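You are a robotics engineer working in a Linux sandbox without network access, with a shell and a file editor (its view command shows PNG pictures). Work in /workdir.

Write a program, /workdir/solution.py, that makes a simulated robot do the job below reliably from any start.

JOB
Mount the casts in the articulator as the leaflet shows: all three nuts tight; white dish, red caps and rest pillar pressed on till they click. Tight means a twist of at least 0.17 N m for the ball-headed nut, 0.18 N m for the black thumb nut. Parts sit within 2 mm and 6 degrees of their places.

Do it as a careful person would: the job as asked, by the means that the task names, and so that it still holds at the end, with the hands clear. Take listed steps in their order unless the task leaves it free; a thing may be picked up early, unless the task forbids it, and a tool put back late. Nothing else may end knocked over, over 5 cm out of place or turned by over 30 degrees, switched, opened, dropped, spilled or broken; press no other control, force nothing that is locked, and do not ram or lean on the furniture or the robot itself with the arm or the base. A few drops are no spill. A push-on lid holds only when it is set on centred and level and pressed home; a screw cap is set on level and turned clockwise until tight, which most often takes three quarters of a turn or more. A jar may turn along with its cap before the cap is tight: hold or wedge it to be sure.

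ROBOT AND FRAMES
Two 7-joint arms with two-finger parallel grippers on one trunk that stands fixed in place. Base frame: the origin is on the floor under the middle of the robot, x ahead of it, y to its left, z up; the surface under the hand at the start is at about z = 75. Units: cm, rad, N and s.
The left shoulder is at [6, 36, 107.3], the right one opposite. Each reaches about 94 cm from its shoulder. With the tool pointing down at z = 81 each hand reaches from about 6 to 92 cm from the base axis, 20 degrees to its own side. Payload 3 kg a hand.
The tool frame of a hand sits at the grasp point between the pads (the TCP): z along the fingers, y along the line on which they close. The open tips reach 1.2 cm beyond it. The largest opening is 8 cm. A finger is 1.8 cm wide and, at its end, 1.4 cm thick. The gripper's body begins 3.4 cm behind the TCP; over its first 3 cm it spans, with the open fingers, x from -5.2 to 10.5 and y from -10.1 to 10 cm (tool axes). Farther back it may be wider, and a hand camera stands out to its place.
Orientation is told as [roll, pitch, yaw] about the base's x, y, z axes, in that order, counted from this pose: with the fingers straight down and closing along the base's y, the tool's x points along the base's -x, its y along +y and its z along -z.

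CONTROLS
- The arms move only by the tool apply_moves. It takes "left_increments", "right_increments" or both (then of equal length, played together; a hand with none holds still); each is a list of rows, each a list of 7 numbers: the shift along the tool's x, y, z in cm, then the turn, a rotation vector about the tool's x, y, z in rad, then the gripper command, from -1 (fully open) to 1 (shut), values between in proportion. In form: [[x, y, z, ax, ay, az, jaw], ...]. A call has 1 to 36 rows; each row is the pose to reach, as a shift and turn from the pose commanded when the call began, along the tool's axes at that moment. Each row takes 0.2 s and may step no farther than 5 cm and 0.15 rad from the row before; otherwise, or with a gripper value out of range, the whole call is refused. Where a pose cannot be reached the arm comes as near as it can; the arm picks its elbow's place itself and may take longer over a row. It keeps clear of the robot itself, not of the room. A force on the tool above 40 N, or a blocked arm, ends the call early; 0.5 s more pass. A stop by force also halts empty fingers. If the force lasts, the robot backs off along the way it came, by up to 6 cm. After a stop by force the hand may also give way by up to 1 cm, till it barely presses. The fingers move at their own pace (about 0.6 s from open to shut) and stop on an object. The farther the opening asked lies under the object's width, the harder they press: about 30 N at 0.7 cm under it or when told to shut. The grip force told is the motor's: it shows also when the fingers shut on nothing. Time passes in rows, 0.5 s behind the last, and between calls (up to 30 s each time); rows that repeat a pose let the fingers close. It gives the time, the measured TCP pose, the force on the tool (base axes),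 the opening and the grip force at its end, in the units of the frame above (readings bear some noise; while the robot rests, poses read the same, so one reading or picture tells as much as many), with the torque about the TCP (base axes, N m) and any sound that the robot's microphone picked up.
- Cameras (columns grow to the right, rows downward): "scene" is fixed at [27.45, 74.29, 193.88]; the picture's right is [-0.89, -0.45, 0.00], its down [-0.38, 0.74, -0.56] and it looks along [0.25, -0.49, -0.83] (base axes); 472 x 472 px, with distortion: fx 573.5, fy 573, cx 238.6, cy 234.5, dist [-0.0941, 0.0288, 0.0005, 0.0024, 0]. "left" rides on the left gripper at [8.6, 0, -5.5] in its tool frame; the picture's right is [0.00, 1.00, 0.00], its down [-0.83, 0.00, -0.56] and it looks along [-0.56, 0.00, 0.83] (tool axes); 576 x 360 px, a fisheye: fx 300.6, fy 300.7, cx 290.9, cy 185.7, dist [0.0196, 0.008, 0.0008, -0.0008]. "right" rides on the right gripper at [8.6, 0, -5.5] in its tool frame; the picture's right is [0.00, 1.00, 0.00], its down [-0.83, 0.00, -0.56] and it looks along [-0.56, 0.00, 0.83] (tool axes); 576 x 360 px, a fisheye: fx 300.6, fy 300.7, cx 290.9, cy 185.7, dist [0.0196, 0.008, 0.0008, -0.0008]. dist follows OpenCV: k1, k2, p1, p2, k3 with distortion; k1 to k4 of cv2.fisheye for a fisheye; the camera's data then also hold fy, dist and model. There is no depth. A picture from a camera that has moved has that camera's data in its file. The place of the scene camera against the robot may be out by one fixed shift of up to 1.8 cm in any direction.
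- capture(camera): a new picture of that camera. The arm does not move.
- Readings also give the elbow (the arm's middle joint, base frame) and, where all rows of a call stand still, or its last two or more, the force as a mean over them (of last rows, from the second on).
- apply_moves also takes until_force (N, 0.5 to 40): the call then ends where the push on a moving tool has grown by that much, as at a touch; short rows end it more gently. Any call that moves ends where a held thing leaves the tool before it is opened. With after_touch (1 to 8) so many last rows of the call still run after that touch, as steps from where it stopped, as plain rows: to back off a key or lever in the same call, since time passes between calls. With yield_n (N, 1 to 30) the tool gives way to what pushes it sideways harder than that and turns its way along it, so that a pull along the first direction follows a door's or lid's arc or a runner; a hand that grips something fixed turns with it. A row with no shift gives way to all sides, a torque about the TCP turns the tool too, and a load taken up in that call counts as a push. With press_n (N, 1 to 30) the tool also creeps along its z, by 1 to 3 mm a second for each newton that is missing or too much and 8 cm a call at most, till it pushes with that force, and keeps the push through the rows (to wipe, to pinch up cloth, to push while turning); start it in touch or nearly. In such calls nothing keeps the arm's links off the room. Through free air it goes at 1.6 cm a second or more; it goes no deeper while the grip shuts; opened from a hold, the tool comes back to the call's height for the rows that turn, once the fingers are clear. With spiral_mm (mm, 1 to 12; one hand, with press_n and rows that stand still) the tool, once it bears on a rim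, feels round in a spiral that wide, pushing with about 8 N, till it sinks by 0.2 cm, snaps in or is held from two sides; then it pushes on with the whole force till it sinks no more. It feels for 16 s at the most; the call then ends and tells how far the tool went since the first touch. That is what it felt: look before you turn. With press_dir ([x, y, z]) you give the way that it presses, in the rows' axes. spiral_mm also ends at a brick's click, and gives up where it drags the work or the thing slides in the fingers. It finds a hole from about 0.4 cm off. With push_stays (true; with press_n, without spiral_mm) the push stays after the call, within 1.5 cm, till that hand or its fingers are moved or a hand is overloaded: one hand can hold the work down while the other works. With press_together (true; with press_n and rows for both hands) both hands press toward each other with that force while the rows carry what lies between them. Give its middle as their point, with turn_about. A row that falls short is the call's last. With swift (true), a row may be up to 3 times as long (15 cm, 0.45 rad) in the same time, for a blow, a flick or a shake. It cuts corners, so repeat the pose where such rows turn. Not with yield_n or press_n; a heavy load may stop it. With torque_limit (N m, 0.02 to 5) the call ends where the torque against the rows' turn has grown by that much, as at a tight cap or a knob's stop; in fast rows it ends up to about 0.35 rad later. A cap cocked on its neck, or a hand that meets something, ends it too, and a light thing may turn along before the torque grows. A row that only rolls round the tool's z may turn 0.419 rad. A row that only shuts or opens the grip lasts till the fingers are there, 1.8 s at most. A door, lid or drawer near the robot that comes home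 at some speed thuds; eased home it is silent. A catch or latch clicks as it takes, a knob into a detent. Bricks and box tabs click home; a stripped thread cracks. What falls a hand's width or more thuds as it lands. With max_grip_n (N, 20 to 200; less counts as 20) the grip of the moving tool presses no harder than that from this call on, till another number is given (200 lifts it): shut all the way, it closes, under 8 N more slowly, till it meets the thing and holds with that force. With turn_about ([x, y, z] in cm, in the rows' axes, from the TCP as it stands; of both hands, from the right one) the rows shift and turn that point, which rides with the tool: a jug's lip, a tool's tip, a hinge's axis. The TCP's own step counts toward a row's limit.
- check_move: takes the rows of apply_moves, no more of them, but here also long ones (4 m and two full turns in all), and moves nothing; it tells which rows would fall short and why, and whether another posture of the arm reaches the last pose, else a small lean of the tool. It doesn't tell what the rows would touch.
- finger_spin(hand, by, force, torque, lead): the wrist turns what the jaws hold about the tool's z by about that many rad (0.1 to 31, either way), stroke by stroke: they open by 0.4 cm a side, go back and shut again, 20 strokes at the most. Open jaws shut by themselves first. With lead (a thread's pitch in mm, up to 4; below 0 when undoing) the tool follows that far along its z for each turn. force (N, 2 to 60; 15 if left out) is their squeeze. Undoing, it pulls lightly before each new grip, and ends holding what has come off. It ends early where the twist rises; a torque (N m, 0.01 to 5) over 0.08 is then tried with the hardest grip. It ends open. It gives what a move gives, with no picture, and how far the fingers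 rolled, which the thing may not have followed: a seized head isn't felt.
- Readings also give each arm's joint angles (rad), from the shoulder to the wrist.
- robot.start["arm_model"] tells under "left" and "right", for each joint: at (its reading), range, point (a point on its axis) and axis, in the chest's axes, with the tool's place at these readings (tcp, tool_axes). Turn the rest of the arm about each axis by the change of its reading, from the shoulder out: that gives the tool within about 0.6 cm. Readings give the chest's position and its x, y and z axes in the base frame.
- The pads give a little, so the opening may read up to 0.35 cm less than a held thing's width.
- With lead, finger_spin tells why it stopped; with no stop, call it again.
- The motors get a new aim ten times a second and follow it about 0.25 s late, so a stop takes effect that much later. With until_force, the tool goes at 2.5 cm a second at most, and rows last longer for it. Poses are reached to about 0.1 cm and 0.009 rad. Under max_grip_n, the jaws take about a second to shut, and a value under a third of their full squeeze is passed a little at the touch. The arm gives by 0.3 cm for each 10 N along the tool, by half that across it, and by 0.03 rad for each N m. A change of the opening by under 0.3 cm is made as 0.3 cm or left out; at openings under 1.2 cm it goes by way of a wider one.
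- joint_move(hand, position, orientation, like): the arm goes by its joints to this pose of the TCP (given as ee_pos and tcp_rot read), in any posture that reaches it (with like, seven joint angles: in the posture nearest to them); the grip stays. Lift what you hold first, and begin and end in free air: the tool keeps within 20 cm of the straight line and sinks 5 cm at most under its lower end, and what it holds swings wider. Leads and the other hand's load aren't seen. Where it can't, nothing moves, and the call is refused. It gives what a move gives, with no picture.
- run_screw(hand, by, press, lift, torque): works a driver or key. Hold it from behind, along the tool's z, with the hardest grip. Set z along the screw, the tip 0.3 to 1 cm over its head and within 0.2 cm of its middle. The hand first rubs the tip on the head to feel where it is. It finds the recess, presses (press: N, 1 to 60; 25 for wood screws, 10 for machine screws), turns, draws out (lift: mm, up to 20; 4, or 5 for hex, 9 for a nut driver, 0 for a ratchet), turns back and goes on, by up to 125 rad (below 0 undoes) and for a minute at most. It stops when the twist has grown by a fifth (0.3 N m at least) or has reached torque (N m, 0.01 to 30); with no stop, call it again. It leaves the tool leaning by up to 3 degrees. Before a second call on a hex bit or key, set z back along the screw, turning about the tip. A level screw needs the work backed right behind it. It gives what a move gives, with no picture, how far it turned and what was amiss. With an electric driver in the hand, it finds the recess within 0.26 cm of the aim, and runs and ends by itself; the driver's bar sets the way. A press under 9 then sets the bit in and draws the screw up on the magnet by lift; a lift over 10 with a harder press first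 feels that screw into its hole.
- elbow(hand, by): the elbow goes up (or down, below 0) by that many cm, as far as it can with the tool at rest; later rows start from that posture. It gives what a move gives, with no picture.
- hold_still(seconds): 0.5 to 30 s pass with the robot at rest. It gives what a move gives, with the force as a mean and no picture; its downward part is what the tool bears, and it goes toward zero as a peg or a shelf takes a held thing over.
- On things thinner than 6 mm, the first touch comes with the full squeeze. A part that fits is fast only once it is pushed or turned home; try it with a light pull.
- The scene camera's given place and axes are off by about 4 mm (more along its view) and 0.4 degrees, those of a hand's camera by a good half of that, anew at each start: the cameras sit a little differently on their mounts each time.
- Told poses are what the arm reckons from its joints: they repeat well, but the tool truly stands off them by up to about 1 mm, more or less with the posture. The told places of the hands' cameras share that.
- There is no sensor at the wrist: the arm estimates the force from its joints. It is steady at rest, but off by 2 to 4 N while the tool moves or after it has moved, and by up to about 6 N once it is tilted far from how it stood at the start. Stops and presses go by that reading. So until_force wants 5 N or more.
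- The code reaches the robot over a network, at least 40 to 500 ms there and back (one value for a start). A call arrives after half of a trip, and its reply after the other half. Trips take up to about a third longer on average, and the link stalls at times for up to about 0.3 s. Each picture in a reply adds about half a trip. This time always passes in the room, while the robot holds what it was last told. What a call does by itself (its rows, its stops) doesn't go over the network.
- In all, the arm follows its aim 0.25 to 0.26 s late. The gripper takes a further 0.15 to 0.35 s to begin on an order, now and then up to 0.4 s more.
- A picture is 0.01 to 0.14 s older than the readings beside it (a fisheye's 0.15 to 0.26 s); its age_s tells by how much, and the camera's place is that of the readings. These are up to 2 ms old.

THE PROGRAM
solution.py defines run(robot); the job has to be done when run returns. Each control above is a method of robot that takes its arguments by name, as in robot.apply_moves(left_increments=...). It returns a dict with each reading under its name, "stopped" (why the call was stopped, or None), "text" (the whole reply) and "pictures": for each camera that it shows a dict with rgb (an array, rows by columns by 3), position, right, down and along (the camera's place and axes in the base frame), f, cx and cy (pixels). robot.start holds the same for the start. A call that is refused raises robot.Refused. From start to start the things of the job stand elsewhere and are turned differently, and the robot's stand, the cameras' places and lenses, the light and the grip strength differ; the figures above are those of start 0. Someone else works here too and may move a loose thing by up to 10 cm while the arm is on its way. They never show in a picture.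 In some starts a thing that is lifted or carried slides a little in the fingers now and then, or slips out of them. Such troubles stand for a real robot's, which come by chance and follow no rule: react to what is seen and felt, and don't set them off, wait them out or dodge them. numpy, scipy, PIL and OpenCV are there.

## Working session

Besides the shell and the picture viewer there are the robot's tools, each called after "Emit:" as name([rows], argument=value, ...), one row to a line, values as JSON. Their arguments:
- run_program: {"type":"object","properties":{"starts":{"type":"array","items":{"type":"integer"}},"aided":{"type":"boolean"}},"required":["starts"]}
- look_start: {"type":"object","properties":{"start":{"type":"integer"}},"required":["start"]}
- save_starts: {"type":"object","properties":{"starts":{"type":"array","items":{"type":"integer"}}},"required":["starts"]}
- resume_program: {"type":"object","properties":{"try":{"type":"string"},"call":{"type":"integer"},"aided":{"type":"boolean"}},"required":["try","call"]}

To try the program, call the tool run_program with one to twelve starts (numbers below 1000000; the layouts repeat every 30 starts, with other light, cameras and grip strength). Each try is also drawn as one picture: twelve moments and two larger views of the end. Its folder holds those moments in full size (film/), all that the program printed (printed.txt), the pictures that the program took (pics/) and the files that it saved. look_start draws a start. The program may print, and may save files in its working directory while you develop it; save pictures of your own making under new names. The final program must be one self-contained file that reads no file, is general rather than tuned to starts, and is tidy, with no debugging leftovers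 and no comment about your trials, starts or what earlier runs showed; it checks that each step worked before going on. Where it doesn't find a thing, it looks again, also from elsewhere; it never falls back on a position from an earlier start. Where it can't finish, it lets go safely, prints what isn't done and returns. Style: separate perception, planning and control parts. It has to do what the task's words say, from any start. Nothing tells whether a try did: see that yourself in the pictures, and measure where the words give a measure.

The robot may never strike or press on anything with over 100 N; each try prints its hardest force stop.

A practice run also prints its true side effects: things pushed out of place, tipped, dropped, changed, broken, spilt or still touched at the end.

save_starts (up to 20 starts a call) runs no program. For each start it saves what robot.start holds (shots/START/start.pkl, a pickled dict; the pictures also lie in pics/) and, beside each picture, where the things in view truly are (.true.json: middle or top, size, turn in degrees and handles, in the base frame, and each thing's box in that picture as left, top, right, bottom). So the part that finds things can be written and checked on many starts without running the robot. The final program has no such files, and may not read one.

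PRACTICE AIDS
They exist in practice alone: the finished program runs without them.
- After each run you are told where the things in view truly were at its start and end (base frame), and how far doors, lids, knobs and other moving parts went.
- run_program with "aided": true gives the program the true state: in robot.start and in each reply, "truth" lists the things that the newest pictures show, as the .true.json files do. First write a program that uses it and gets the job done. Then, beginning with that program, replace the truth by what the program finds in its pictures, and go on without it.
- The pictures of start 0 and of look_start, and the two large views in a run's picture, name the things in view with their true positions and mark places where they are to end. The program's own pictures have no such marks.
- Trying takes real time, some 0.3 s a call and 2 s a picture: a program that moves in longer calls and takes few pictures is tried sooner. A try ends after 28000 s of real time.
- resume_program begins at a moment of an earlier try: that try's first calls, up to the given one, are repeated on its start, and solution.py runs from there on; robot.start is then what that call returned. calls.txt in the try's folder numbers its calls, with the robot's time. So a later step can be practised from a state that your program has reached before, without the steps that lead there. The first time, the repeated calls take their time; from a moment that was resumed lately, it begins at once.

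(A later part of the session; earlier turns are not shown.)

```bash
cd /workdir; cat src/55_plan*
```

```text
# =============================================================================
# Planning: grasps, and the moves that bring a part to its place
# =============================================================================

HOLDER = Shape().body(rectangle(1.1, 1.1), 0, 2.8)
RELEASE_SPARE = 0.9         # how far the fingers open to let go
PRESS_GIVE = 0.25           # how far a part may slide up between the pads while it is pressed home
FIRST_TURN = 3.5            # rad by which a nut is turned before it is let go for the first time
EASY = 7.0                  # a way that costs more is worth a stop on the table


def obstacles_of(scene, without=None):
    clouds = [(apply(part.pose, part.kind.shape.skin), 0.4 if part in scene.loose else 0.08) for part in scene.others(without)]
    return Obstacles(scene.desk, clouds + [(apply(pose, HOLDER.skin), 0.1) for pose in scene.holders])


@dataclass
class Grasps:
    """Many grasps of one kind of part: the tool's poses in the part's axes, how they come about, how poor each hold is."""
    tools: np.ndarray
    widths: np.ndarray
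    pitches: np.ndarray
    bearings: np.ndarray
    costs: np.ndarray


PAD_POINTS = ((0, 0.3), (0, 0.6), (0, 0.8), (0, 0.92), (0.3, 0.7), (-0.3, 0.7), (0.5, 0.92), (-0.5, 0.92))
PITCHES = np.arange(-24, 24) * 7.5 * DEG
YAWS = np.arange(24) * 15 * DEG


@lru_cache(None)
def grasps_of(grips):
    rows = []
    for rank, grip in enumerate(grips):
        for pitch, (x, z) in itertools.product(PITCHES, PAD_POINTS):
            tool = tool_pose([0, 0, 0], np.pi / 2, pitch) @ pose_at([-x, 0, -z])
            for bearing in grip.bearings or YAWS:
                axes, cost = about_z(bearing) @ about_y(grip.rise), 0.5 * rank + z + 4 * abs(x)
                rows.append((pose_at(grip.point, axes) @ tool, grip.width, pitch, bearing, cost))
    return Grasps(*map(np.array, zip(*rows)))


def fits_in_hand(kind, grasp, width):
    """Whether the hand touches the part with its pads alone."""
    fingers, rest, _, _ = hand_model(round(width + 0.5, 1))
    local = apply(inverse(grasp), kind.shape.skin)
    return fingers.distance(local).min() > 0 and rest.distance(local).min() > 0.3


def effort(arm, tools):
    """How much each tool pose is to be avoided, for its slant and for the arm's sake."""
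    roll, lean = np.arcsin(np.abs(tools[..., 2, 1]).clip(0, 1)), np.arccos((-tools[..., 2, 2]).clip(-1, 1))
    corners = np.array([[0, 0, 1.2], [10.6, 0, -4.9], [-5.2, 0, -4.3], [0, 10.1, -3.5], [0, -10.1, -3.5]])
    heights = tools[..., 2, :3] @ corners.T + tools[..., 2, 3, None]
    heights[..., 0] -= 0.9 * np.abs(tools[..., 2, 0])
    cost = (lean / (25 * DEG)) ** 2 + (roll / (8 * DEG)) ** 2 + arm.kinematics.strain(tools)
    return np.where((lean < 56 * DEG) & (heights.min(-1) > TABLE_Z), cost, np.inf)


def equivalents(kind, pose):
    """All the poses in which the part looks and fits the same."""
    yaws = np.arange(kind.symmetry) * 2 * np.pi / kind.symmetry if kind.symmetry else YAWS
    return np.array([pose @ pose_at([0, 0, 0], about_z(yaw)) for yaw in yaws])


@lru_cache(None)
def outcomes(kind, bearing):
    """For each tilt at which the part may be let go: the tilt at which it comes to rest, and the risk on the way."""
    ends, count = kind.settling(bearing), len(TILTS)
    risks = np.full(count, np.inf)
    for k, end in enumerate(ends):
        fall = abs(wrap(TILTS[k] - TILTS[end]))
        doubt = int(max(3, 0.6 * fall / TILT_STEP))
        if end >= 0 and fall < 40 * DEG and ends[k - doubt] == ends[(k + doubt) % count] == end:
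            risks[k] = (fall / (8 * DEG)) ** 2
    return wrap(TILTS[ends]), risks


def free_spots(scene, part):
    """Plain, level places with room for the part and a hand, and how much each is to be avoided."""
    desk, size = scene.desk, min(part.kind.shape.radius, 7.5)
    spots = np.stack(np.meshgrid(np.arange(desk.front, desk.front + 45, 1.5), np.arange(desk.right + 14, desk.left, 1.5)), -1)
    spots = spots[(desk.room(spots) > size + 4) & (np.abs(desk.inside_mats(spots)) > size + 1.2)]
    things = [apply(other.pose, other.kind.shape.skin[::3]) for other in scene.others(part)]
    things += [apply(pose, HOLDER.corners) for pose in scene.holders]
    gap = KDTree(np.vstack(things)[:, :2]).query(spots)[0] - size
    plain = KDTree(np.vstack([desk.rough, *desk.rails])).query(spots)[0] - size
    away = KDTree(apply(scene.site, LOWER.shape.skin)[:, :2]).query(spots)[0] - size
    costs = (0.6 * np.maximum(6 - gap, 0) + 3 * np.maximum(1.5 - plain, 0) + 0.6 * np.maximum(11 - away, 0)
             + 0.03 * np.linalg.norm(spots - part.middle[:2], axis=1) + 0.03 * away
             + 3 * np.maximum(2.5 - gap, 0) + 3 * np.maximum(5 - away, 0))
    usable = (gap > 0.8) & (away > 2.8)
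    return spots[usable], costs[usable]


@dataclass
class Move:
    """One arm takes a part by a grasp and brings it to a target."""
    arm: object
    grasp: np.ndarray           # the tool's pose in the part's axes
    width: float
    opening: float              # with which the fingers come down
    target: np.ndarray          # the part's pose when it is let go
    settled: np.ndarray = None  # its pose after that, if this is only a stop on the way


class Planner:
    """Chooses how to move one part: straight to its place if a grasp allows that, else to where one will."""

    def __init__(self, arms, scene, part, shunned=(), grips=None):
        self.arms, self.scene, self.part, self.kind, self.shunned = arms, scene, part, part.kind, shunned
        self.grasps = grasps_of(grips or part.kind.grips)
        self.obstacles = obstacles_of(scene, without=part)
        self.known = {}

    def pick_costs(self, arm):
        tools = self.part.pose @ self.grasps.tools
        costs = self.grasps.costs + effort(arm, tools) + 0.3 * arm.parked
        for name, axes in self.shunned:
            costs += 4.0 * (name == arm.name) * (np.abs(np.einsum('nij,ij->nj', tools[:, :3, :3], axes)).min(1) > 0.95)
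        return costs

    def feasible(self, arm, tool, opening):
        key = (arm.name, round(opening, 1), tool[:3].round(2).tobytes())
            self.known[key] = self.obstacles.admit_descent(tool, opening) and self.obstacles.admit_arm(arm.kinematics, tool)

    def pick_opening(self, arm, number):
        """The widest opening with which this grasp can be taken, or None."""
        key = (arm.name, number)
            grasp, width = self.grasps.tools[number], self.grasps.widths[number]
            openings, tool = [min(8.0, width + spare) for spare in (1.8, 1.2, 0.7)], self.part.pose @ grasp
            good = self.feasible(arm, tool, openings[-1]) and fits_in_hand(self.kind, grasp, width)
            self.known[key] = next(o for o in openings if self.feasible(arm, tool, o)) if good else None

    def move_for(self, arm, number, target, settled=None):
        grasp, width, opening = self.grasps.tools[number], self.grasps.widths[number], self.pick_opening(arm, number)
        if opening and self.feasible(arm, target @ grasp, min(8.0, width + RELEASE_SPARE)):
            return Move(arm, grasp, width, opening, target, settled)
        return None

    def cheapest_first(self, costs, limit=np.inf):
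        """Goes through the arms' tables of costs together, and yields an arm and a place in its table."""
        table = np.array(costs)
        for flat in np.argsort(table, axis=None)[:(table < limit).sum()]:
            k, *index = np.unravel_index(flat, table.shape)
            yield self.arms[k], *index

    def can_pick(self):
        options = self.cheapest_first([self.pick_costs(arm) for arm in self.arms], EASY)
        return any(self.pick_opening(arm, number) for arm, number in options)

    def direct(self, place, screwed=False, limit=np.inf):
        """The easiest move straight to the place. A part that is screwed is held along its axis."""
        goals, costs = equivalents(self.kind, place), []
        numbers = np.flatnonzero(self.grasps.tools[:, 2, 2] < (-0.999 if screwed else -0.55))
        tools = goals[:, None] @ self.grasps.tools[numbers]
        for arm in self.arms:
            if screwed:
                low, high = arm.kinematics.limits[6]
                twist = arm.kinematics.estimate(tools)[1] - arm.side * FIRST_TURN / 2
                turned = 4 * np.maximum(np.abs(twist - (low + high) / 2) - 0.6, 0)
            else:
                turned = 0.8 * (1 + tools[..., :3, 0] @ self.scene.frame.pose[:3, 1])
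            costs.append(self.pick_costs(arm)[numbers] + 2 * effort(arm, tools) + turned)
        moves = (self.move_for(arm, numbers[k], goals[goal]) for arm, goal, k in self.cheapest_first(costs, limit))
        return next(filter(None, moves), None)

    def elsewhere(self, pose):
        """A planner for the part as it would lie at this pose."""
        rest = replace(self.scene, loose=[other for other in self.scene.loose if other is not self.part])
        return Planner(self.arms, rest, Part(self.kind, steadied(self.kind, pose)))

    def stopovers(self, tilt_limit=np.inf, limit=np.inf, breadth=12):
        """Moves to free spots on which the part comes to rest tilted by less than the limit; easy and upright ones first.

        For each grasp, `breadth` spots and turns are tried.
        """
        grasps, kind = self.grasps, self.kind
        pitches = PITCHES[np.abs(PITCHES) < 56 * DEG]
        tilts = np.round((pitches[:, None] - grasps.pitches) / TILT_STEP).astype(int) % len(TILTS)
        rests, risks = np.zeros(tilts.shape), np.zeros(tilts.shape)
        for bearing in np.unique(grasps.bearings):
            same = grasps.bearings == bearing
            rests[:, same], risks[:, same] = (table[tilts[:, same]] for table in outcomes(kind, bearing))
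        tipped = np.abs(rests)
        shared = (pitches[:, None] / (25 * DEG)) ** 2 + risks + np.where(tipped < 0.1, 0, 4 + 7 * tipped)
        shared[tipped >= tilt_limit] = np.inf
        spots, tried = free_spots(self.scene, self.part), set()
        for arm, row, number in self.cheapest_first([self.pick_costs(arm) + shared for arm in self.arms], limit):
            sort = (arm.name, row, tilts[row, number], grasps.costs[number])
            if sort not in tried and self.pick_opening(arm, number):
                tried.add(sort)
                released, settled = (kind.laid(tilt, grasps.bearings[number])
                                     for tilt in (TILTS[tilts[row, number]], rests[row, number]))
                landings = itertools.islice(self.landings(arm, number, released, settled, *spots), breadth)
                yield from filter(None, (self.move_for(arm, number, spot @ released, spot @ settled) for spot in landings))

    def leads_on(self, move, place):
        """Whether the part is upright after this stop, or an easy move turns it further or takes it to the place."""
        after, tilt = self.elsewhere(move.settled), tilt_of(move.settled)
        if self.kind.stands:
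            return tilt < 0.1 or any(after.stopovers(tilt - 0.3, 2.5 + 7 * tilt))
        return place is None or after.direct(place)

    def stopover(self, place=None, anywhere=True):
        """The easiest move to a free spot from which the work on the part can go on, else to any spot; or None."""
        candidates = itertools.chain(itertools.islice(self.stopovers(), 36), itertools.islice(self.stopovers(breadth=240), 240))
        promising = (move for move in candidates if self.leads_on(move, place))
        others = itertools.chain(self.stopovers(), self.tows()) if anywhere else ()
        return next(itertools.chain(promising, self.stopovers(tilt_of(self.part.pose) - 0.3), others), None)

    def tows(self):
        """Moves to free spots by a makeshift grip, which leave the part lying as it does."""
        planner = Planner(self.arms, self.scene, self.part, self.shunned, self.kind.makeshift)
        lowest = apply(self.part.pose, self.kind.shape.corners)[:, 2].min()
        lying, spots = shifted(self.part.pose, -np.append(self.part.middle[:2], lowest)), free_spots(self.scene, self.part)
        for arm, number in planner.cheapest_first([planner.pick_costs(arm) for arm in self.arms]):
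            if planner.pick_opening(arm, number):
                landings = itertools.islice(planner.landings(arm, number, lying, lying, *spots), 12)
                yield from filter(None, (planner.move_for(arm, number, spot @ lying, spot @ lying) for spot in landings))

    def landings(self, arm, number, released, settled, spots, spot_costs):
        """Spots and turns for setting the part down with this grasp, the best first."""
        grasp, yaws, best = self.grasps.tools[number], YAWS[::2], []
        costs = spot_costs + 2 * effort(arm, np.reshape([tool_pose([x, y, MAT_Z + 2]) for x, y in spots], (-1, 4, 4)))
        for k in np.argsort(costs)[:np.isfinite(costs).sum()]:
            if len(best) < 20 and np.linalg.norm(spots[best] - spots[k], axis=1).min(initial=np.inf) > 0.3 * len(best):
                best.append(k)
        if not best:
            return
        poses = np.array([pose_at([*spot, self.scene.desk.level(spot)], about_z(yaw)) for spot in spots[best] for yaw in yaws])
        tools = poses @ released @ grasp
        twisting = arm.kinematics.estimate(tools)[1] - arm.kinematics.estimate(self.part.pose @ grasp)[1]
        costs = np.repeat(costs[best], len(yaws)) + effort(arm, tools) + 0.2 * np.abs(twisting)
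        if self.kind.symmetry == 1:
            costs += 1 - (poses @ settled)[:, :3, 1] @ self.scene.site[:3, 1]
        if abs(settled[2, 2]) < 0.9:
            x, y, _ = apply(settled, self.kind.grips[0].point)
            righting = poses @ tool_pose([x, y, 2.0], np.arctan2(settled[1, 2], settled[0, 2]), 45 * DEG)
            opening = min(8.0, self.grasps.widths[number] + 1.2)
            costs += effort(arm, righting) + [6.0 * (not self.obstacles.admit(tool, opening, 0.2)) for tool in righting]
        underside = apply(settled, self.kind.shape.skin[::3]) + 0.2 * UP
        for pose in poses[np.argsort(costs)[:np.isfinite(costs).sum()]]:
            if self.scene.desk.furniture.distance(apply(pose, underside)).min() > 0:
                yield pose

    def toward(self, place, screwed, stops):
        """The next move toward the place, after so many stops on the way; or None."""
        if self.part.in_holder or (stops and not self.kind.stands):
            limit = np.inf
        else:
            limit = EASY * (1 + 0.3 * stops if self.kind.stands else 2.2)
        return self.direct(place, screwed, limit) or self.stopover(place, anywhere=not stops) or self.direct(place, screwed)


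@dataclass
class Shove:
    """One arm's shut fingertips come down behind a part and push it along the desk."""
    arm: object
    start: np.ndarray
    end: np.ndarray


def shove_for(arms, scene, part):
    """The easiest push that takes a part which the hands can't get round to where they can; or None."""
    shape, desk = part.kind.shape, scene.desk
    others, everything = obstacles_of(scene, without=part), obstacles_of(scene)
    centre, options = apply(part.pose, shape.centroid), []
    for bearing in YAWS:
        way = about_z(bearing)[:, 0]
        free = list(itertools.takewhile(lambda s: others.admit_part(shape, shifted(part.pose, s * way + 0.3 * UP), 0.0)
                                        and desk.room(centre + s * way) > shape.radius, range(1, 11)))
        for length, arm, yaw, pitch in itertools.product(free[3::3], arms, bearing + YAWS[::6], np.radians([0, 20, -20, 40, -40])):
            tool = tool_pose([*centre[:2], desk.level(centre) + FINGERTIP + 0.3 + 0.6 * abs(pitch)], yaw, pitch)
            cost = effort(arm, np.array([shifted(tool, -3 * way), shifted(tool, length * way)])).sum() + 0.15 * length
            options += [(cost, arm, tool, bearing, length)] * int(np.isfinite(cost))

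    @lru_cache(None)
    def helps(bearing, length):
        return Planner(arms, scene, part).elsewhere(shifted(part.pose, length * about_z(bearing)[:, 0])).can_pick()
    for _, arm, tool, bearing, length in sorted(options, key=lambda option: option[0]):
        way = about_z(bearing)[:, 0]
        behind = (shifted(tool, -s * way) for s in np.arange(1.2, shape.radius + 2.6, 0.25))
        start = next((pose for pose in behind if everything.admit(pose, 0.0)), None)
        if start is not None and everything.admit_descent(start, 0.0):
            path = [shifted(start, s * way) for s in range(length + 2)]
            if (all(others.admit(pose, 0.0) for pose in path) and others.admit_arm(arm.kinematics, start)
                    and helps(bearing, length)):
                return Shove(arm, start, shifted(start, (length + 0.6) * way))
    return None


def part_that_blocks(arms, scene, part, plan):
    """A loose part without which the plan for this part would succeed, or None. One in a holder is the last choice."""
    def distance(other):
        return np.linalg.norm(other.middle - [part.middle, scene.frame.middle], axis=1).min() - other.kind.shape.radius
    for other in sorted(sorted(scene.loose, key=distance)[:7], key=lambda other: other.in_holder):
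        without = replace(scene, loose=[each for each in scene.loose if each is not other])
        if other is not part and plan(Planner(arms, without, part)):
            return other
    return None


def crowding(parts, pose):
    """Those of the parts that lie too near to a lower frame at this pose."""
    outline = Solids([body * [1, 1, 100] - 50 * UP for body in LOWER.shape.bodies[:2]])
    return [part for part in parts if outline.distance(apply(inverse(pose) @ part.pose, part.kind.shape.corners)).min() < 2.6]


def choose_site(arms, scene):
    """Where the lower frame should stand for both arms to work on it: where it is, if that will do."""
    desk, now = scene.desk, scene.frame.pose
    xs, ys = np.arange(desk.front + 10, max(now[0, 3], 50), 1.0), np.arange(-16, 17, 1.0)
    yaws = {yaw_of(now), -np.pi / 2} if abs(wrap(yaw_of(now) + np.pi / 2)) < 0.6 else {-np.pi / 2}
    sites = [now] + [pose_at([x, y, TABLE_Z], about_z(yaw)) for x, y, yaw in itertools.product(xs, ys, yaws)]
    probes = [pose_at(place, about_z(np.pi / 2) @ DOWN) for place in ((-HINGE_X, HINGE_Y, 12), (HINGE_X, HINGE_Y, 12), (0, NOSE_Y, 4))]
    costs = sum(arm.kinematics.strain(np.array(sites) @ probe) for arm in arms for probe in probes)
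    costs = costs + [0.1 * gap_between(site, now)[0] + 2.0 * (site is not now) for site in sites]
    best = (np.inf, now)
    for k in np.argsort(costs)[:np.isfinite(costs).sum()]:
        if costs[k] >= best[0]:
            break
        outline = apply(sites[k], LOWER.shape.corners[:24])
        if sites[k] is now or (desk.inside_mats(outline).max() < -1.2 and desk.room(outline).min() > 2.5):
            best = min(best, (costs[k] + 1.5 * len(crowding(scene.loose, sites[k])), sites[k]), key=lambda option: option[0])
    return best[1]


def part_in_the_way(arms, scene):
    """A loose part that lies on the frame's site, or so near that the growing articulator would shut it in; or None."""
    crowded = crowding(scene.loose, scene.site)
    if scene.site is not scene.frame.pose:
        crowded += crowding(scene.loose, scene.frame.pose)
    for part in scene.loose:
        if part not in crowded and np.linalg.norm(part.middle - scene.site[:3, 3]) < 20:
            last = max(k for k, step in enumerate(LEAFLET) if step.kind is part.kind)
            built = [Part(step.kind, pose_at(step.place)) for step in LEAFLET[:last]]
            if not Planner(arms, Scene(scene.desk, Part(LOWER, scene.site), [part], built), part).can_pick():
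                crowded.append(part)
    return min((part for part in crowded if not part.in_holder), key=lambda part: -part.kind.shape.radius, default=None)


def sight_lines(arm, point, distance):
    """Tool poses from which the hand's camera sees the point from this distance, and the slant of each sight."""
    poses, slants = [], []
    for yaw, pitch, slant in itertools.product(YAWS, np.array([-30, -15, 0, 15, 30, 45]) * DEG, (-0.2, 0.0, 0.15)):
        tool = tool_pose([0, 0, 0], yaw, pitch)
        poses.append(shifted(tool, point - apply(tool @ arm.mount, distance * np.array([0, np.sin(slant), np.cos(slant)]))))
        slants.append(slant)
    return np.array(poses), np.array(slants)


def viewpoints(arm, scene, part, last, farther=0.0):
    """Two tool poses that show the part from different sides; the second one is turned much like `last`."""
    shape = part.kind.shape
    point = apply(part.pose, [0, 0, shape.corners[:, 2].max() - 2.5]) if part.in_holder else part.middle
    poses, slants = sight_lines(arm, point, 12.5 + farther + (2.0 if part.in_holder else shape.radius))
    sights = unit((poses @ arm.mount)[:, :3, 3] - point)
    base = 0.6 * effort(arm, poses) + 3 * np.abs(slants) + 30 * (sights[:, 2] - 0.83) ** 2
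    twists = arm.kinematics.estimate(poses)[1]
    obstacles, chosen = obstacles_of(scene), []
    screens = [other for other in scene.others(part) if np.linalg.norm(other.middle - point) < 22]
    probes = apply(part.pose, shape.filling[:20])
    for _ in range(2):
        costs = base + 1.5 * np.abs(twists - arm.kinematics.estimate(poses[chosen[-1]] if chosen else last)[1])
        for k in chosen:
            costs = costs + 15 * np.maximum(0.62 - np.linalg.norm(sights - sights[k], axis=1), 0)
        best = (np.inf, None)
        for k in np.argsort(costs)[:np.isfinite(costs).sum()]:
            if costs[k] >= best[0]:
                break
            if obstacles.admit(poses[k], 8.0, 0.8) and obstacles.admit_arm(arm.kinematics, poses[k]):
                eye = (poses[k] @ arm.mount)[:3, 3]
                hidden = sum(other.kind.shape.solids.hide(apply(inverse(other.pose), probes), apply(inverse(other.pose), eye)).mean()
                             for other in screens)
                best = min(best, (costs[k] + 10 * hidden, k))
        if best[1] is not None:
            chosen.append(best[1])
    return [poses[k] for k in chosen[::-1]]
```

```bash
cd /workdir; cat src/50_kin*
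```

```text
# =============================================================================
# Planning: what an arm reaches, and where its hand has room
# =============================================================================

class Kinematics:
    """An arm's joints, and the elbow-up posture in which it reaches a pose."""

    FLANGE, WRIST_OFFSET = 21.0, 8.8    # from the TCP back to the wrist's level, and from there aside to the wrist
    UPPER_ARM, FOREARM, WRIST_RADIUS = 32.7, 39.3, 5.0
    FOREARM_KINK = 0.21                 # between the line from elbow to wrist and the axis of the forearm's roll
    STRETCH = (22.5, 70.3)              # handy distances from shoulder to wrist
    FULL_STRETCH = 71.3

    def __init__(self, start, name):
        model = start['arm_model'][name]
        chest = pose_at(start['chest position'], np.array(start['chest axes']).T)
        self.side = 1 if name == 'left' else -1
        self.home = np.array(model['at'])
        self.limits = np.array(model['range'])
        self.pivots = apply(chest, model['point'])
        self.axes = unit(np.array(model['axis']) @ chest[:3, :3].T)
        self.tool = chest @ pose_at(model['tcp'], Rotation.from_matrix(np.array(model['tool_axes']).T).as_matrix())
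        self.shoulder = self.pivots[0]

    def forward(self, joints):
        """The tool's pose, and a point and the direction of each joint's axis."""
        spins = turn(self.axes * (joints - self.home)[:, None])
        axes, shift = np.eye(3), np.zeros(3)
        pivots, directions = np.empty((7, 3)), np.empty((7, 3))
        for k in range(7):
            pivots[k], directions[k] = axes @ self.pivots[k] + shift, axes @ self.axes[k]
            axes = axes @ spins[k]
            shift = pivots[k] - axes @ self.pivots[k]
        return pose_at(shift, axes) @ self.tool, pivots, directions

    def _wrist(self, tools):
        """About where the wrist is from the shoulder, the way from it to the tool's axis, and the way the arm reaches out."""
        along = tools[..., :3, 2]
        behind = tools[..., :3, 3] - self.FLANGE * along - self.shoulder
        outward = unit(behind * [1, 1, 0])
        forearm = outward - 0.4 * UP
        aside = unit(forearm - (forearm * along).sum(-1, keepdims=True) * along)
        return behind - self.WRIST_OFFSET * aside, aside, outward

    def wrist_balls(self, tool):
        """The middles of balls that fill the wrist and the forearm's end, which bulges toward the robot's middle."""
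        wrist, aside, outward = self._wrist(tool)
        ways = np.array([self.side * np.cross(tool[:3, 2], aside), unit(0.4 * UP - outward)])
        return self.shoulder + wrist + np.array([[-1, 0], [2, 0], [5, 0], [8.5, 0], [8.5, 6], [7, 12], [3, 18]]) @ ways

    def estimate(self, tools):
        """For many poses at once: about how far the arm stretches, how its last joint turns and how its wrist bends."""
        along, (wrist, aside, outward) = tools[..., :3, 2], self._wrist(tools)
        twist = self.side * np.arctan2(-(aside * tools[..., :3, 1]).sum(-1), -(aside * tools[..., :3, 0]).sum(-1))
        middle, stretch = self.limits[6].mean(), np.linalg.norm(wrist, axis=-1)
        cosine = (self.FOREARM ** 2 + stretch ** 2 - self.UPPER_ARM ** 2) / (2 * self.FOREARM * stretch)
        dip = np.arccos(cosine.clip(-1, 1)) - np.arcsin(wrist[..., 2] / stretch) + self.FOREARM_KINK
        return stretch, middle + wrap(twist - middle), np.arctan2(-along[..., 2], (along * outward).sum(-1)) - dip

    def strain(self, tools):
        """How awkward each pose is for the arm; infinite where it is out of reach. A straight wrist may flip over."""
        stretch, twist, bend = self.estimate(tools)
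        spare = np.minimum(twist - self.limits[6, 0], self.limits[6, 1] - twist)
        strain = ((np.maximum(stretch - 65, 0) / 3) ** 2 + 8 * np.maximum(stretch - self.STRETCH[1], 0)
                  + (np.maximum(28 - stretch, 0) / 4) ** 2 + (np.maximum(0.25 - bend, 0) / 0.18) ** 2 + np.maximum(0.8 - spare, 0))
        reached = ((stretch > self.STRETCH[0] - 3) & (stretch < self.FULL_STRETCH) & (spare > 0.15)
                   & (self.side * tools[..., 1, 3] > -21))
        return np.where(reached, strain, np.inf)

    def eased(self, pose, least_bend):
        """The pose, tipped where the wrist would be too straight, and shifted where the arm would be overstretched or cramped."""
        outward = unit((apply(pose, [0, 0, -self.FLANGE]) - self.shoulder) * [1, 1, 0])
        tip = max(least_bend - self.estimate(pose)[2], 0) * np.cross(UP, outward)
        pose = turned_about(pose, turn(0.7 * tip), pose[:3, 3])
        stretch = self.estimate(pose)[0]
        return shifted(pose, (np.clip(stretch, *self.STRETCH) - stretch) * outward)

    def _error(self, joints, pose):
        """How far the tool is from the pose, and how each joint moves it."""
        tool, pivots, directions = self.forward(joints)
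        error = np.concatenate([(pose[:3, 3] - tool[:3, 3]) / 40, turn_of(pose[:3, :3] @ tool[:3, :3].T)])
        return error, np.hstack([np.cross(directions, tool[:3, 3] - pivots) / 40, directions]).T

    def drift(self, joints, poses):
        """The joint angles through which the arm goes when it follows the poses: it moves its joints as little as it can."""
        path, last = [joints], self.forward(joints)[0]
        for pose in poses:
            distance, angle = gap_between(last, pose)
            count = int(max(distance / 3, angle / 0.15)) + 1
            for k in range(count):
                error, jacobian = self._error(path[-1], blend(last, pose, (k + 1) / count))
                path.append(path[-1] + jacobian.T @ np.linalg.solve(jacobian @ jacobian.T + 1e-4 * np.eye(6), error))
            last = pose

    def swing(self, joints, way, count):
        """Postures, a small step apart, in which the elbow swings round one way while the tool stays where it is."""
        pose, path, direction = self.forward(joints)[0], [joints], None
        for _ in range(count):
            error, jacobian = self._error(path[-1], pose)
            free = np.linalg.svd(jacobian)[2][-1]
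            direction = free * np.sign(way * free[2] if direction is None else free @ direction)
            path.append(path[-1] + 0.15 * direction + np.linalg.pinv(jacobian) @ error)
        return path[1:]

    def posture(self, pose):
        """Joint angles for the pose, well inside their ranges and with the elbow up, or None."""
        behind = apply(pose, [0, 0, -self.FLANGE]) - self.shoulder
        joints = np.array([-self.side * np.arctan2(behind[1], behind[0]), 0.4, 0.0, 2.0, 0.0, 0.7, self.estimate(pose)[1]])
        stiffness = np.diag([1e-4, 1e-4, 2e-2, 1e-4, 2e-3, 1e-4, 1e-4])
        for _ in range(40):
            error, jacobian = self._error(joints, pose)
            if np.linalg.norm(error) < 3e-3:
                return joints
            step = np.linalg.solve(jacobian.T @ jacobian + stiffness, jacobian.T @ error)
            joints += step * min(1.0, 0.6 / np.abs(step).max())
            joints = np.clip(joints, np.maximum(self.limits[:, 0] + 0.1, [-9, -9, -0.5, 0.7, -1.6, -9, -9]),
                             np.minimum(self.limits[:, 1] - [0.1, 0.1, 0.1, 0.03, 0.1, 0.1, 0.1], [9, 9, 0.5, 9, 1.6, 9, 9]))
        return None


@lru_cache(64)
def hand_model(opening):
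    """The fingers and the rest of the hand as solids, and points on both with the room that each needs."""
    def box(x, y, z):
        return np.array(list(itertools.product(x, y, z)))
    fingers = finger_bodies(opening)
    rest = [box((-2.3, 2.3), (-10.1, 10.1), (-3.5, -10)), box((-5.2, -2), (-1.8, 1.8), (-4.3, -8.2)),
            np.vstack([box((7.8, 10.6), (-2, 2), (-4.9, -8.5)), box((2, 3), (-2, 2), (-8, -11))]),
            np.vstack([at_height(circle(radius, sides=8), z) for radius, z in ((4.8, -10), (7.0, -15), (7.0, -28))])]
    points = np.vstack([body + share * (np.roll(body, 1, 0) - body) for body in fingers + rest for share in (0, 0.5)])
    return Solids(fingers), Solids(rest), points, np.where(points[:, 2] > -3.4, 0.125, 0.45)


class Obstacles:
    """The desk, and points on everything that stands on it, each with the room to be left round it."""

    def __init__(self, desk, clouds):
        self.desk = desk
        self.points = np.vstack([np.zeros((0, 3))] + [points for points, _ in clouds])
        self.slack = np.concatenate([[]] + [np.full(len(points), slack) for points, slack in clouds])

    def admit(self, tool, opening, margin=0.0, load=None):
        """Whether the hand, and the shape that it holds at a pose in the tool's axes, touch nothing."""
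        fingers, rest, points, room = hand_model(round(float(opening), 1))
        if (self.desk.furniture.distance(apply(tool, points)) - room).min() < margin:
            return False
        local = apply(inverse(tool), self.points)
        near = (np.abs(local[:, :2]).max(1) < 12.5 + margin) & (local[:, 2] < 2 + margin)
        low = near & (np.abs(local[:, 0]) < 2 + margin)
        high = near & (local[:, 2] < margin - 2)
        if low.any() and (fingers.distance(local[low]) - self.slack[low]).min() < margin:
            return False
        if high.any() and (rest.distance(local[high]) - self.slack[high]).min() < margin + 0.3:
            return False
        return load is None or self.admit_part(load[0], tool @ load[1], margin)

    def admit_part(self, shape, pose, margin):
        if self.desk.furniture.distance(apply(pose, shape.corners)).min() < margin:
            return False
        local = apply(inverse(pose), self.points)
        near = np.linalg.norm(local - shape.middle, axis=1) < shape.radius + margin + 1
        return not near.any() or (shape.solids.distance(local[near]) - self.slack[near]).min() > margin

    def admit_descent(self, tool, opening):
        """Whether the hand can come down to the pose, and leave it upward."""
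        return all(self.admit(raised(tool, lift), opening) for lift in (0, 1.3, 2.6, 4, 6))

    def admit_wrist(self, kinematics, tool):
        """Whether the wrist, which comes low behind a leaning hand, stays over the desk and all that stands on it."""
        balls, room = kinematics.wrist_balls(tool), kinematics.WRIST_RADIUS + 1.2
        floor = balls[:, 2].min() - room
        high = self.points[self.points[:, 2] > floor]
        return floor > MAT_Z and np.linalg.norm(high[:, None] - balls, axis=2).min(initial=np.inf) > room

    def admit_arm(self, kinematics, tool):
        """Whether the arm reaches the pose with room for its wrist, and with its elbow clear of the wall."""
        joints = kinematics.posture(tool) if self.admit_wrist(kinematics, tool) else None
        return joints is not None and kinematics.forward(joints)[1][3:6, 1].min() > self.desk.right + 10

    def off_wall(self, tool):
        """The pose, moved away from the wall where the hand would come too near to it."""
        lowest = apply(tool, hand_model(8.0)[2])[:, 1].min()
        return shifted(tool, [0, max(0.0, self.desk.right + 2.5 - lowest), 0])

    def trouble(self, kinematics, path):
        """How near a path of joint angles comes to the wall, the trunk and the joints' ends, and how askew it ends."""
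        pivots = np.array([kinematics.forward(joints)[1] for joints in path])
        elbow, wrist = pivots[:, 3], pivots[:, 5]
        wall = np.maximum(self.desk.right + np.maximum(15.5 - elbow[:, 1], 10 - wrist[:, 1]), 0)
        trunk = np.maximum(26 - np.hypot(elbow[:, 0], elbow[:, 1]), 0)
        spare = np.minimum(path - kinematics.limits[:, 0], kinematics.limits[:, 1] - path)[:, [0, 1, 2, 4, 5, 6]].min(1)
        reach = unit(wrist[-1] - kinematics.shoulder)
        upper_arm = elbow[-1] - kinematics.shoulder
        askew = np.arctan2(upper_arm @ unit(np.cross(UP, reach)), upper_arm @ unit(UP - reach[2] * reach))
        return (2 * wall.max() + 0.5 * trunk.max() + 10 * max(0.2 - spare.min(), 0) + (askew / 0.4) ** 2
                + max(abs(path[-1, 2]) - 0.8, 0))


def better_posture(kinematics, joints, poses, obstacles):
    """Postures through which the elbow should swing before the arm follows the poses; none if all is well."""
    best = (obstacles.trouble(kinematics, kinematics.drift(joints, poses)[1:]) - 1.2, [])
    for way in (-1, 1) if best[0] > 0 else ():
        swing = kinematics.swing(joints, way, 24)
        for k in range(1, len(swing), 2):
            path = np.vstack([swing[1:k + 1], kinematics.drift(swing[k], poses)])
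            trouble = obstacles.trouble(kinematics, path) + 0.02 * k
            if trouble < best[0]:
                best = (trouble, swing[k::-4][::-1])
    return best[1]


def raised(tool, lift):
    """The tool moved upward within the plane of its pads."""
    return shifted(tool, lift * unit(UP - tool[2, 1] * tool[:3, 1]))


def sweep_to(kinematics, start, twist, goal):
    """Poses on the straight way from the start, with the last joint at `twist`, to the goal, turning as that joint can."""
    spin = yaw_of(goal[:3, :3] @ start[:3, :3].T)
    wanted = kinematics.side * (kinematics.estimate(goal)[1] - twist)
    spin += 2 * np.pi * np.round((wanted - spin) / (2 * np.pi))
    unspun = pose_at(goal[:3, 3], about_z(-spin) @ goal[:3, :3])
    distance, lean = gap_between(start, unspun)
    shares = np.linspace(0, 1, int(max(distance / 2.5, (abs(spin) + lean) / 0.13)) + 2)
    return [pose_at(pose[:3, 3], about_z(share * spin) @ pose[:3, :3])
            for share, pose in zip(shares, (blend(start, unspun, share) for share in shares))]


def route(kinematics, start, twist, goal, obstacles, opening, load=None):
    """That way, led round the wall and over the obstacles; a load is carried lower than an empty hand."""
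    poses = sweep_to(kinematics, start, twist, goal)
    least_bend = min(0.2, *kinematics.estimate(np.array([start, goal]))[2])
    poses[1:-1] = [obstacles.off_wall(kinematics.eased(pose, least_bend)) for pose in poses[1:-1]]

    def has_room(pose):
        return obstacles.admit(pose, opening, 0.7, load) and obstacles.admit_wrist(kinematics, pose)

    def lift_at(pose):
        inland = min(np.linalg.norm((pose - end)[:2, 3]) for end in (start, goal))
        depths = {0.0, min(inland // 1.5 * 0.75, 1.5 if load else 3.0)}
        return next((lift for lift in range(36) if all(has_room(shifted(pose, UP * (lift - depth))) for depth in depths)), 0)
    lifts = [lift_at(pose) for pose in poses]
    heights = ndimage.maximum_filter1d([pose[2, 3] + lift if lift else 0.0 for pose, lift in zip(poses, lifts)], 3)
    heights = np.minimum(np.maximum.accumulate(heights), np.maximum.accumulate(heights[::-1])[::-1])
    return [shifted(pose, UP * max(0, z - pose[2, 3])) for pose, z in zip(poses, heights)] + [goal]
```

```bash
cd /workdir; cat src/80_handler*
```

```text
# =============================================================================
# Control: handling the parts
# =============================================================================

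@dataclass
class Load:
    """A part in the fingers."""
    part: Part
    move: Move
    hold: np.ndarray        # its pose in the tool's axes
    origin: np.ndarray      # the tool's pose when it was taken

    @property
    def pose(self):
        return self.move.arm.pose @ self.hold

    @property
    def body(self):
        return self.part.kind.shape, self.hold

    @property
    def lost(self):
        arm = self.move.arm
        return arm.opening < max(self.move.width - 0.6, 0.15) or arm.grip_force < 5


@dataclass
class Fitting:
    """A part that has been put into the articulator, and is yet to be made fast and checked."""
    step: Step
    part: Part
    arm: Arm
    place: np.ndarray       # in the lower frame's axes
    yaw: float              # of the tool when the part met its seat
    fast: bool = False      # whether it has clicked, or has been turned tight
    squared: bool = False   # whether the plate that the thumb nut holds has been set square


class Handler:
    """Picks parts up, sets them down and puts them into the articulator."""

    SEATED = 0.27           # how far over its place a part may stop and count as seated

    def __init__(self, lookout):
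        self.lookout, self.scene, self.load = lookout, lookout.scene, None

    def pick(self, part, move, pictures):
        arm, kind = move.arm, part.kind
        clearance = apply(part.pose, kind.shape.corners)[:, 2].max() + 2.6 - (part.pose @ move.grasp)[2, 3]
        arm.aim_jaws(move.opening)
        arm.travel(raised(part.pose @ move.grasp, clearance), obstacles_of(self.scene))
        self.lookout.recheck(arm, part, pictures)
        tool = part.pose @ move.grasp
        arm.hover(raised(tool, clearance - 0.7))
        if arm.lower(tool, step=0.5, force=10) and gap_between(arm.pose, tool)[0] > 0.35:
            arm.go([raised(tool, clearance)])
            raise Setback(f'the fingers met something over the {kind.name}')
        arm.set_jaws(0.0, max_grip_n=kind.squeeze)
        if abs(arm.opening - move.width) > 0.45:
            arm.set_jaws(move.opening)
            arm.go([raised(tool, clearance)])
            raise Setback(f'the fingers did not close right on the {kind.name}')
        hold = inverse(arm.pose) @ part.pose
        hold[1, 3] -= apply(hold, move.grasp[:3, 3])[1]
        self.load = Load(part, move, hold, arm.pose)
        arm.go([shifted(arm.pose, UP * (3.6 if part.in_holder else 1.5))], step=1.0)

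    def shove(self, part, shove):
        arm = shove.arm
        self.lookout.park(but=arm)
        arm.aim_jaws(0.0)
        arm.travel(shifted(shove.start, 5 * UP), obstacles_of(self.scene))
        arm.hover(shifted(shove.start, 3.5 * UP))
        if not arm.lower(shove.start, step=0.5):
            arm.lower(shove.end, step=0.5)
            part.pose = shifted(part.pose, (arm.pose - shove.start)[:3, 3] * [1, 1, 0])
        arm.rise(5.0)

    def check_grip(self):
        if self.load.lost:
            raise Setback(f'the {self.load.part.kind.name} has slipped out of the fingers')

    def carry(self, tool):
        self.check_grip()
        self.load.move.arm.travel(tool, obstacles_of(self.scene, self.load.part), self.load.body)
        self.check_grip()

    def let_go(self):
        """Opens the fingers, and takes them up clear of the part."""
        load, arm = self.load, self.load.move.arm
        load.part.pose = load.pose
        arm.set_jaws(min(8.0, load.move.width + RELEASE_SPARE))
        self.load = None
        arm.rise(apply(load.part.pose, load.part.kind.shape.corners)[:, 2].max() + 4.5 - arm.pose[2, 3])

    def set_down(self, tool, settled, sag=0.0):
        """Lowers the load, at this pose of the tool, till it stands. It may hang lower by the sag."""
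        part, arm = self.load.part, self.load.move.arm
        self.carry(shifted(tool, UP * (sag + (3.8 if part.in_holder else 1.5))))
        arm.lower(shifted(tool, -0.8 * UP), step=0.3, force=7)
        self.let_go()
        part.pose = settled

    def put_back(self):
        """Takes the load back to where it lay. One that has slipped may have been caught again at its very end."""
        load, arm = self.load, self.load.move.arm
        settled, sag = load.origin @ load.hold, 0.0
        if load.lost:
            arm.set_jaws(0.0)
            load.move = replace(load.move, width=arm.opening)
            self.check_grip()
            sag = FINGERTIP - apply(load.hold, load.part.kind.shape.corners)[:, 2].min()
            load.hold = shifted(load.hold, sag * UP)
        self.set_down(load.origin, settled, sag)

    def give_up_load(self):
        """Sets the load on whatever is under it, if it is still held. It is next looked for on the desk there."""
        load, arm, kind = self.load, self.load.move.arm, self.load.part.kind
        if not load.lost:
            arm.lower(shifted(arm.pose, (TABLE_Z - arm.pose[2, 3]) * UP), step=0.5)
        place = apply(load.pose, kind.shape.middle)
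        load.part.pose = pose_at([*place[:2], self.scene.desk.level(place)]) @ kind.rests[-1 if kind.slender else 0]
        self.load = None
        arm.set_jaws(min(8.0, load.move.width + RELEASE_SPARE))
        arm.rise(3.0)

    def tool_for(self, step, turned, lift=0.0):
        """The tool's pose that holds the load this far over its place."""
        return shifted(self.scene.frame.pose @ self.scene.place_of(step) @ turned @ inverse(self.load.hold), UP * lift)

    def height_over(self, step):
        return apply(inverse(self.scene.frame.pose), self.load.pose[:3, 3])[2] - step.place[2]

    def sight(self, step, turned):
        """Brings the load over its place, and measures both the load and the place on the way down."""
        load, arm, frame, seen = self.load, self.load.move.arm, self.scene.frame, []
        high = max(step.entry + 4, TABLE_Z + 11 - self.tool_for(step, turned)[2, 3])
        lifts, gripped = [high, step.entry + 0.9], load.hold
        for _ in range(5):
            lift = lifts.pop(0)
            if seen:
                arm.go([self.tool_for(step, turned, lift)], step=2.0, rest=1)
                self.check_grip()
            else:
                self.carry(self.tool_for(step, turned, lift))
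            picture, before = arm.picture(), frame.pose
            fit = fit_held(step.kind, gripped, picture)
            if fit.score < 0.6 * FITTING or shows_hollow(step.kind, flipped(step.kind, fit.pose), [picture]):
                raise Setback(f'the {step.kind.name} has turned in the fingers')
            load.hold = inverse(picture.tool) @ fit.pose
            if gap_between(load.hold, gripped)[0] > 0.25:
                gripped = load.hold
            seen.append(picture.masked(step.kind.shape, fit.pose))
            if not self.lookout.track(seen, self.scene.seat_of(step)):
                lifts, seen = [high + 10, high, step.entry + 0.9], []
            elif gap_between(before, frame.pose)[0] > 1.0:
                lifts, seen = [high, step.entry + 0.9], []
            elif not lifts:
                return
        frame.rating = 0.0
        raise Setback('the articulator is not where it was')

    def insert(self, step):
        """Brings the load into its seat, or onto its thread, where the fingers still hold it."""
        load, arm = self.load, self.load.move.arm
        turned = squared(inverse(self.scene.frame.pose) @ load.move.target, 0.0)
        turned[:3, 3] = 0
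        for shift in (0.0, 0.0, 0.15, -0.15):
            self.sight(step, turned)
            if step.twist and tilt_of(load.hold @ pose_at([0, 0, 0], DOWN)) > 5 * DEG:
                raise Setback(f'the {step.kind.name} sits askew in the fingers')
            goal = shifted(self.tool_for(step, turned), shift * unit(arm.pose[:3, 0] * [1, 1, 0]))
            arm.hover(shifted(goal, UP * (step.entry + 0.3)))
            arm.clicked = False
            arm.lower(shifted(goal, -0.4 * UP), step=0.2 if step.entry < 3 else 0.35)
            self.check_grip()
            if self.height_over(step) < step.entry + 0.35 if step.twist else self.feel_home(step):
                return Fitting(step, load.part, arm, self.scene.place_of(step) @ turned, arm.yaw)
            arm.go([shifted(arm.pose, UP * (step.entry + 1.5 - self.height_over(step)))], step=1.0)
        raise Setback(f'the {step.kind.name} did not go into its place')

    def feel_home(self, step):
        """Works a load that has stopped short down into its seat. Returns whether it is there."""
        arm, limit = self.load.move.arm, self.SEATED + 0.1 * step.clicks
        for _ in range(3):
            height = self.height_over(step)
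            if height > limit and not arm.clicked:
                arm.press(10, [arm.aim] * 3, spiral_mm=3)
            if self.height_over(step) > height - 0.15:
                break
        return arm.clicked or self.height_over(step) <= limit


class Fastener:
    """Presses, screws and rights parts that sit in the articulator."""

    THREAD_PITCH = 0.125
    NUT_LEVEL = 1.75        # of the TCP over a nut's place: the fingertips stay clear of what the nut clamps
    SPIN_HOLD = 66.0        # squeeze times width, in N cm: the pads slip on a nut soon after it is tight

    def __init__(self, scene):
        self.scene = scene

    def over(self, fitting, height, turned=0.0):
        """The tool on the part's axis, this far over its place."""
        return tool_pose(apply(self.scene.frame.pose @ fitting.place, height * UP), fitting.yaw + turned)

    def across(self, arm, place, bearing):
        """The tool at a place of the articulator, with its pads closing along a bearing of the lower frame."""
        frame = self.scene.frame.pose
        tools = np.array([tool_pose(apply(frame, place), yaw_of(frame) + bearing + side * np.pi / 2) for side in (1, -1)])
        return tools[np.argmin(arm.kinematics.strain(tools) + 0.1 * np.abs(arm.kinematics.estimate(tools)[1] - arm.joints[6]))]

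    def come_to(self, arm, tool, opening):
        arm.aim_jaws(opening)
        arm.travel(shifted(tool, 3.5 * UP), obstacles_of(self.scene))
        arm.settle(tool)

    def twist(self, arm, tool, width, angle):
        """Grips a part with the tool at this pose, turns it anticlockwise and lets go. Returns whether the pads met it."""
        self.come_to(arm, tool, width + 1.2)
        arm.set_jaws(0.0, max_grip_n=200)
        met = width / 3 < arm.opening < width + 0.45
        if met:
            arm.follow([turned_about(arm.aim, about_z(angle), tool[:3, 3])], spin=0.05, rest=1)
        arm.set_jaws(max(width, arm.opening) + RELEASE_SPARE)
        arm.rise(3.5)
        return met

    def press_home(self, fitting):
        """Pushes harder and harder till the part clicks; the last push is the hardest that the arm allows."""
        arm = fitting.arm
        for force in (20, 27, 30):
            if not arm.clicked:
                arm.press(force)
        if not arm.clicked:
            arm.lower(shifted(arm.pose, -2.0 * UP), step=0.06, force=33)
        fitting.fast = arm.clicked

    def poke_home(self, fitting):
        """The same with the shut fingertips on top of the part."""
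        arm, top = fitting.arm, fitting.step.kind.shape.corners[:, 2].max() + FINGERTIP
        self.come_to(arm, self.over(fitting, top + fitting.step.entry + 0.5), 0.0)
        if arm.lower(self.over(fitting, top - 0.5)):
            self.press_home(fitting)
        arm.rise(4.5)

    def start_thread(self, fitting):
        """Turns the nut that the fingers hold under a light push, so that the thread takes it."""
        arm, axis = fitting.arm, self.over(fitting, 0.0)[:3, 3]
        arm.press(7, [arm.aim] * 3)
        angles = [*np.linspace(0, FIRST_TURN, 26)[1:], FIRST_TURN]
        arm.press(7, [turned_about(arm.aim, about_z(-angle), axis) for angle in angles], torque_limit=0.3)

    def restart_thread(self, fitting):
        """Turns a nut that the thread has not taken back, and starts it anew."""
        arm, height, width = fitting.arm, fitting.step.entry + 1.1, fitting.step.kind.grips[0].width
        self.come_to(arm, self.over(fitting, height, -FIRST_TURN), width + 1.2)
        arm.set_jaws(0.0, max_grip_n=200)
        arm.follow([self.over(fitting, height, angle) for angle in np.linspace(-FIRST_TURN, 0, 3)])
        self.start_thread(fitting)
        arm.set_jaws(width + RELEASE_SPARE)
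        arm.rise(4.5)

    def screw_down(self, fitting):
        """Spins a nut that is started on its thread till its twist is well over what is asked.

        Weak pads slip before that; the last rounds then make sure of a smaller margin.
        """
        arm, step, tool = fitting.arm, fitting.step, self.over(fitting, self.NUT_LEVEL)
        width = step.kind.grips[0].width
        self.come_to(arm, tool, width + 1.2)
        for margin in (1.45, 1.45, 1.45, 1.3, 1.1, 1.1):
            arm.settle(tool)
            stopped = arm.spin(4 * np.pi, self.SPIN_HOLD / width, margin * step.twist, self.THREAD_PITCH)
            if stopped:
                break
        fitting.fast = 'torque' in (stopped or '')
        arm.set_jaws(width + 1.2)
        arm.rise(5.0)

    def square_plate(self, fitting):
        """Undoes the thumb nut a little, and turns back the orange plate, which the thread drags to the end of its play."""
        arm, plate = fitting.arm, self.scene.mounted_part(ORANGE_PLATE)
        fitting.fast = False
        fitting.squared = (
            self.twist(arm, self.over(fitting, self.NUT_LEVEL - 0.15, -1.5), THUMB_NUT.grips[0].width, 50 * DEG)
            and self.twist(arm, self.across(arm, apply(plate.pose, 1.35 * UP), 0.0), ORANGE_PLATE.grips[0].width, 8 * DEG))
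        if not fitting.squared:
            raise Setback('the orange plate could not be set square')

    def plumb(self, arm, step):
        """Sets the pin upright in its guide: the pads square its head one way, then the other. Returns whether they met it."""
        grip = step.kind.grips[0]
        head = apply(self.scene.place_of(step), grip.point) + 0.45 * UP
        return all(self.twist(arm, self.across(arm, head, bearing), grip.width, 0.0) for bearing in (np.pi / 2, 0.0))
```

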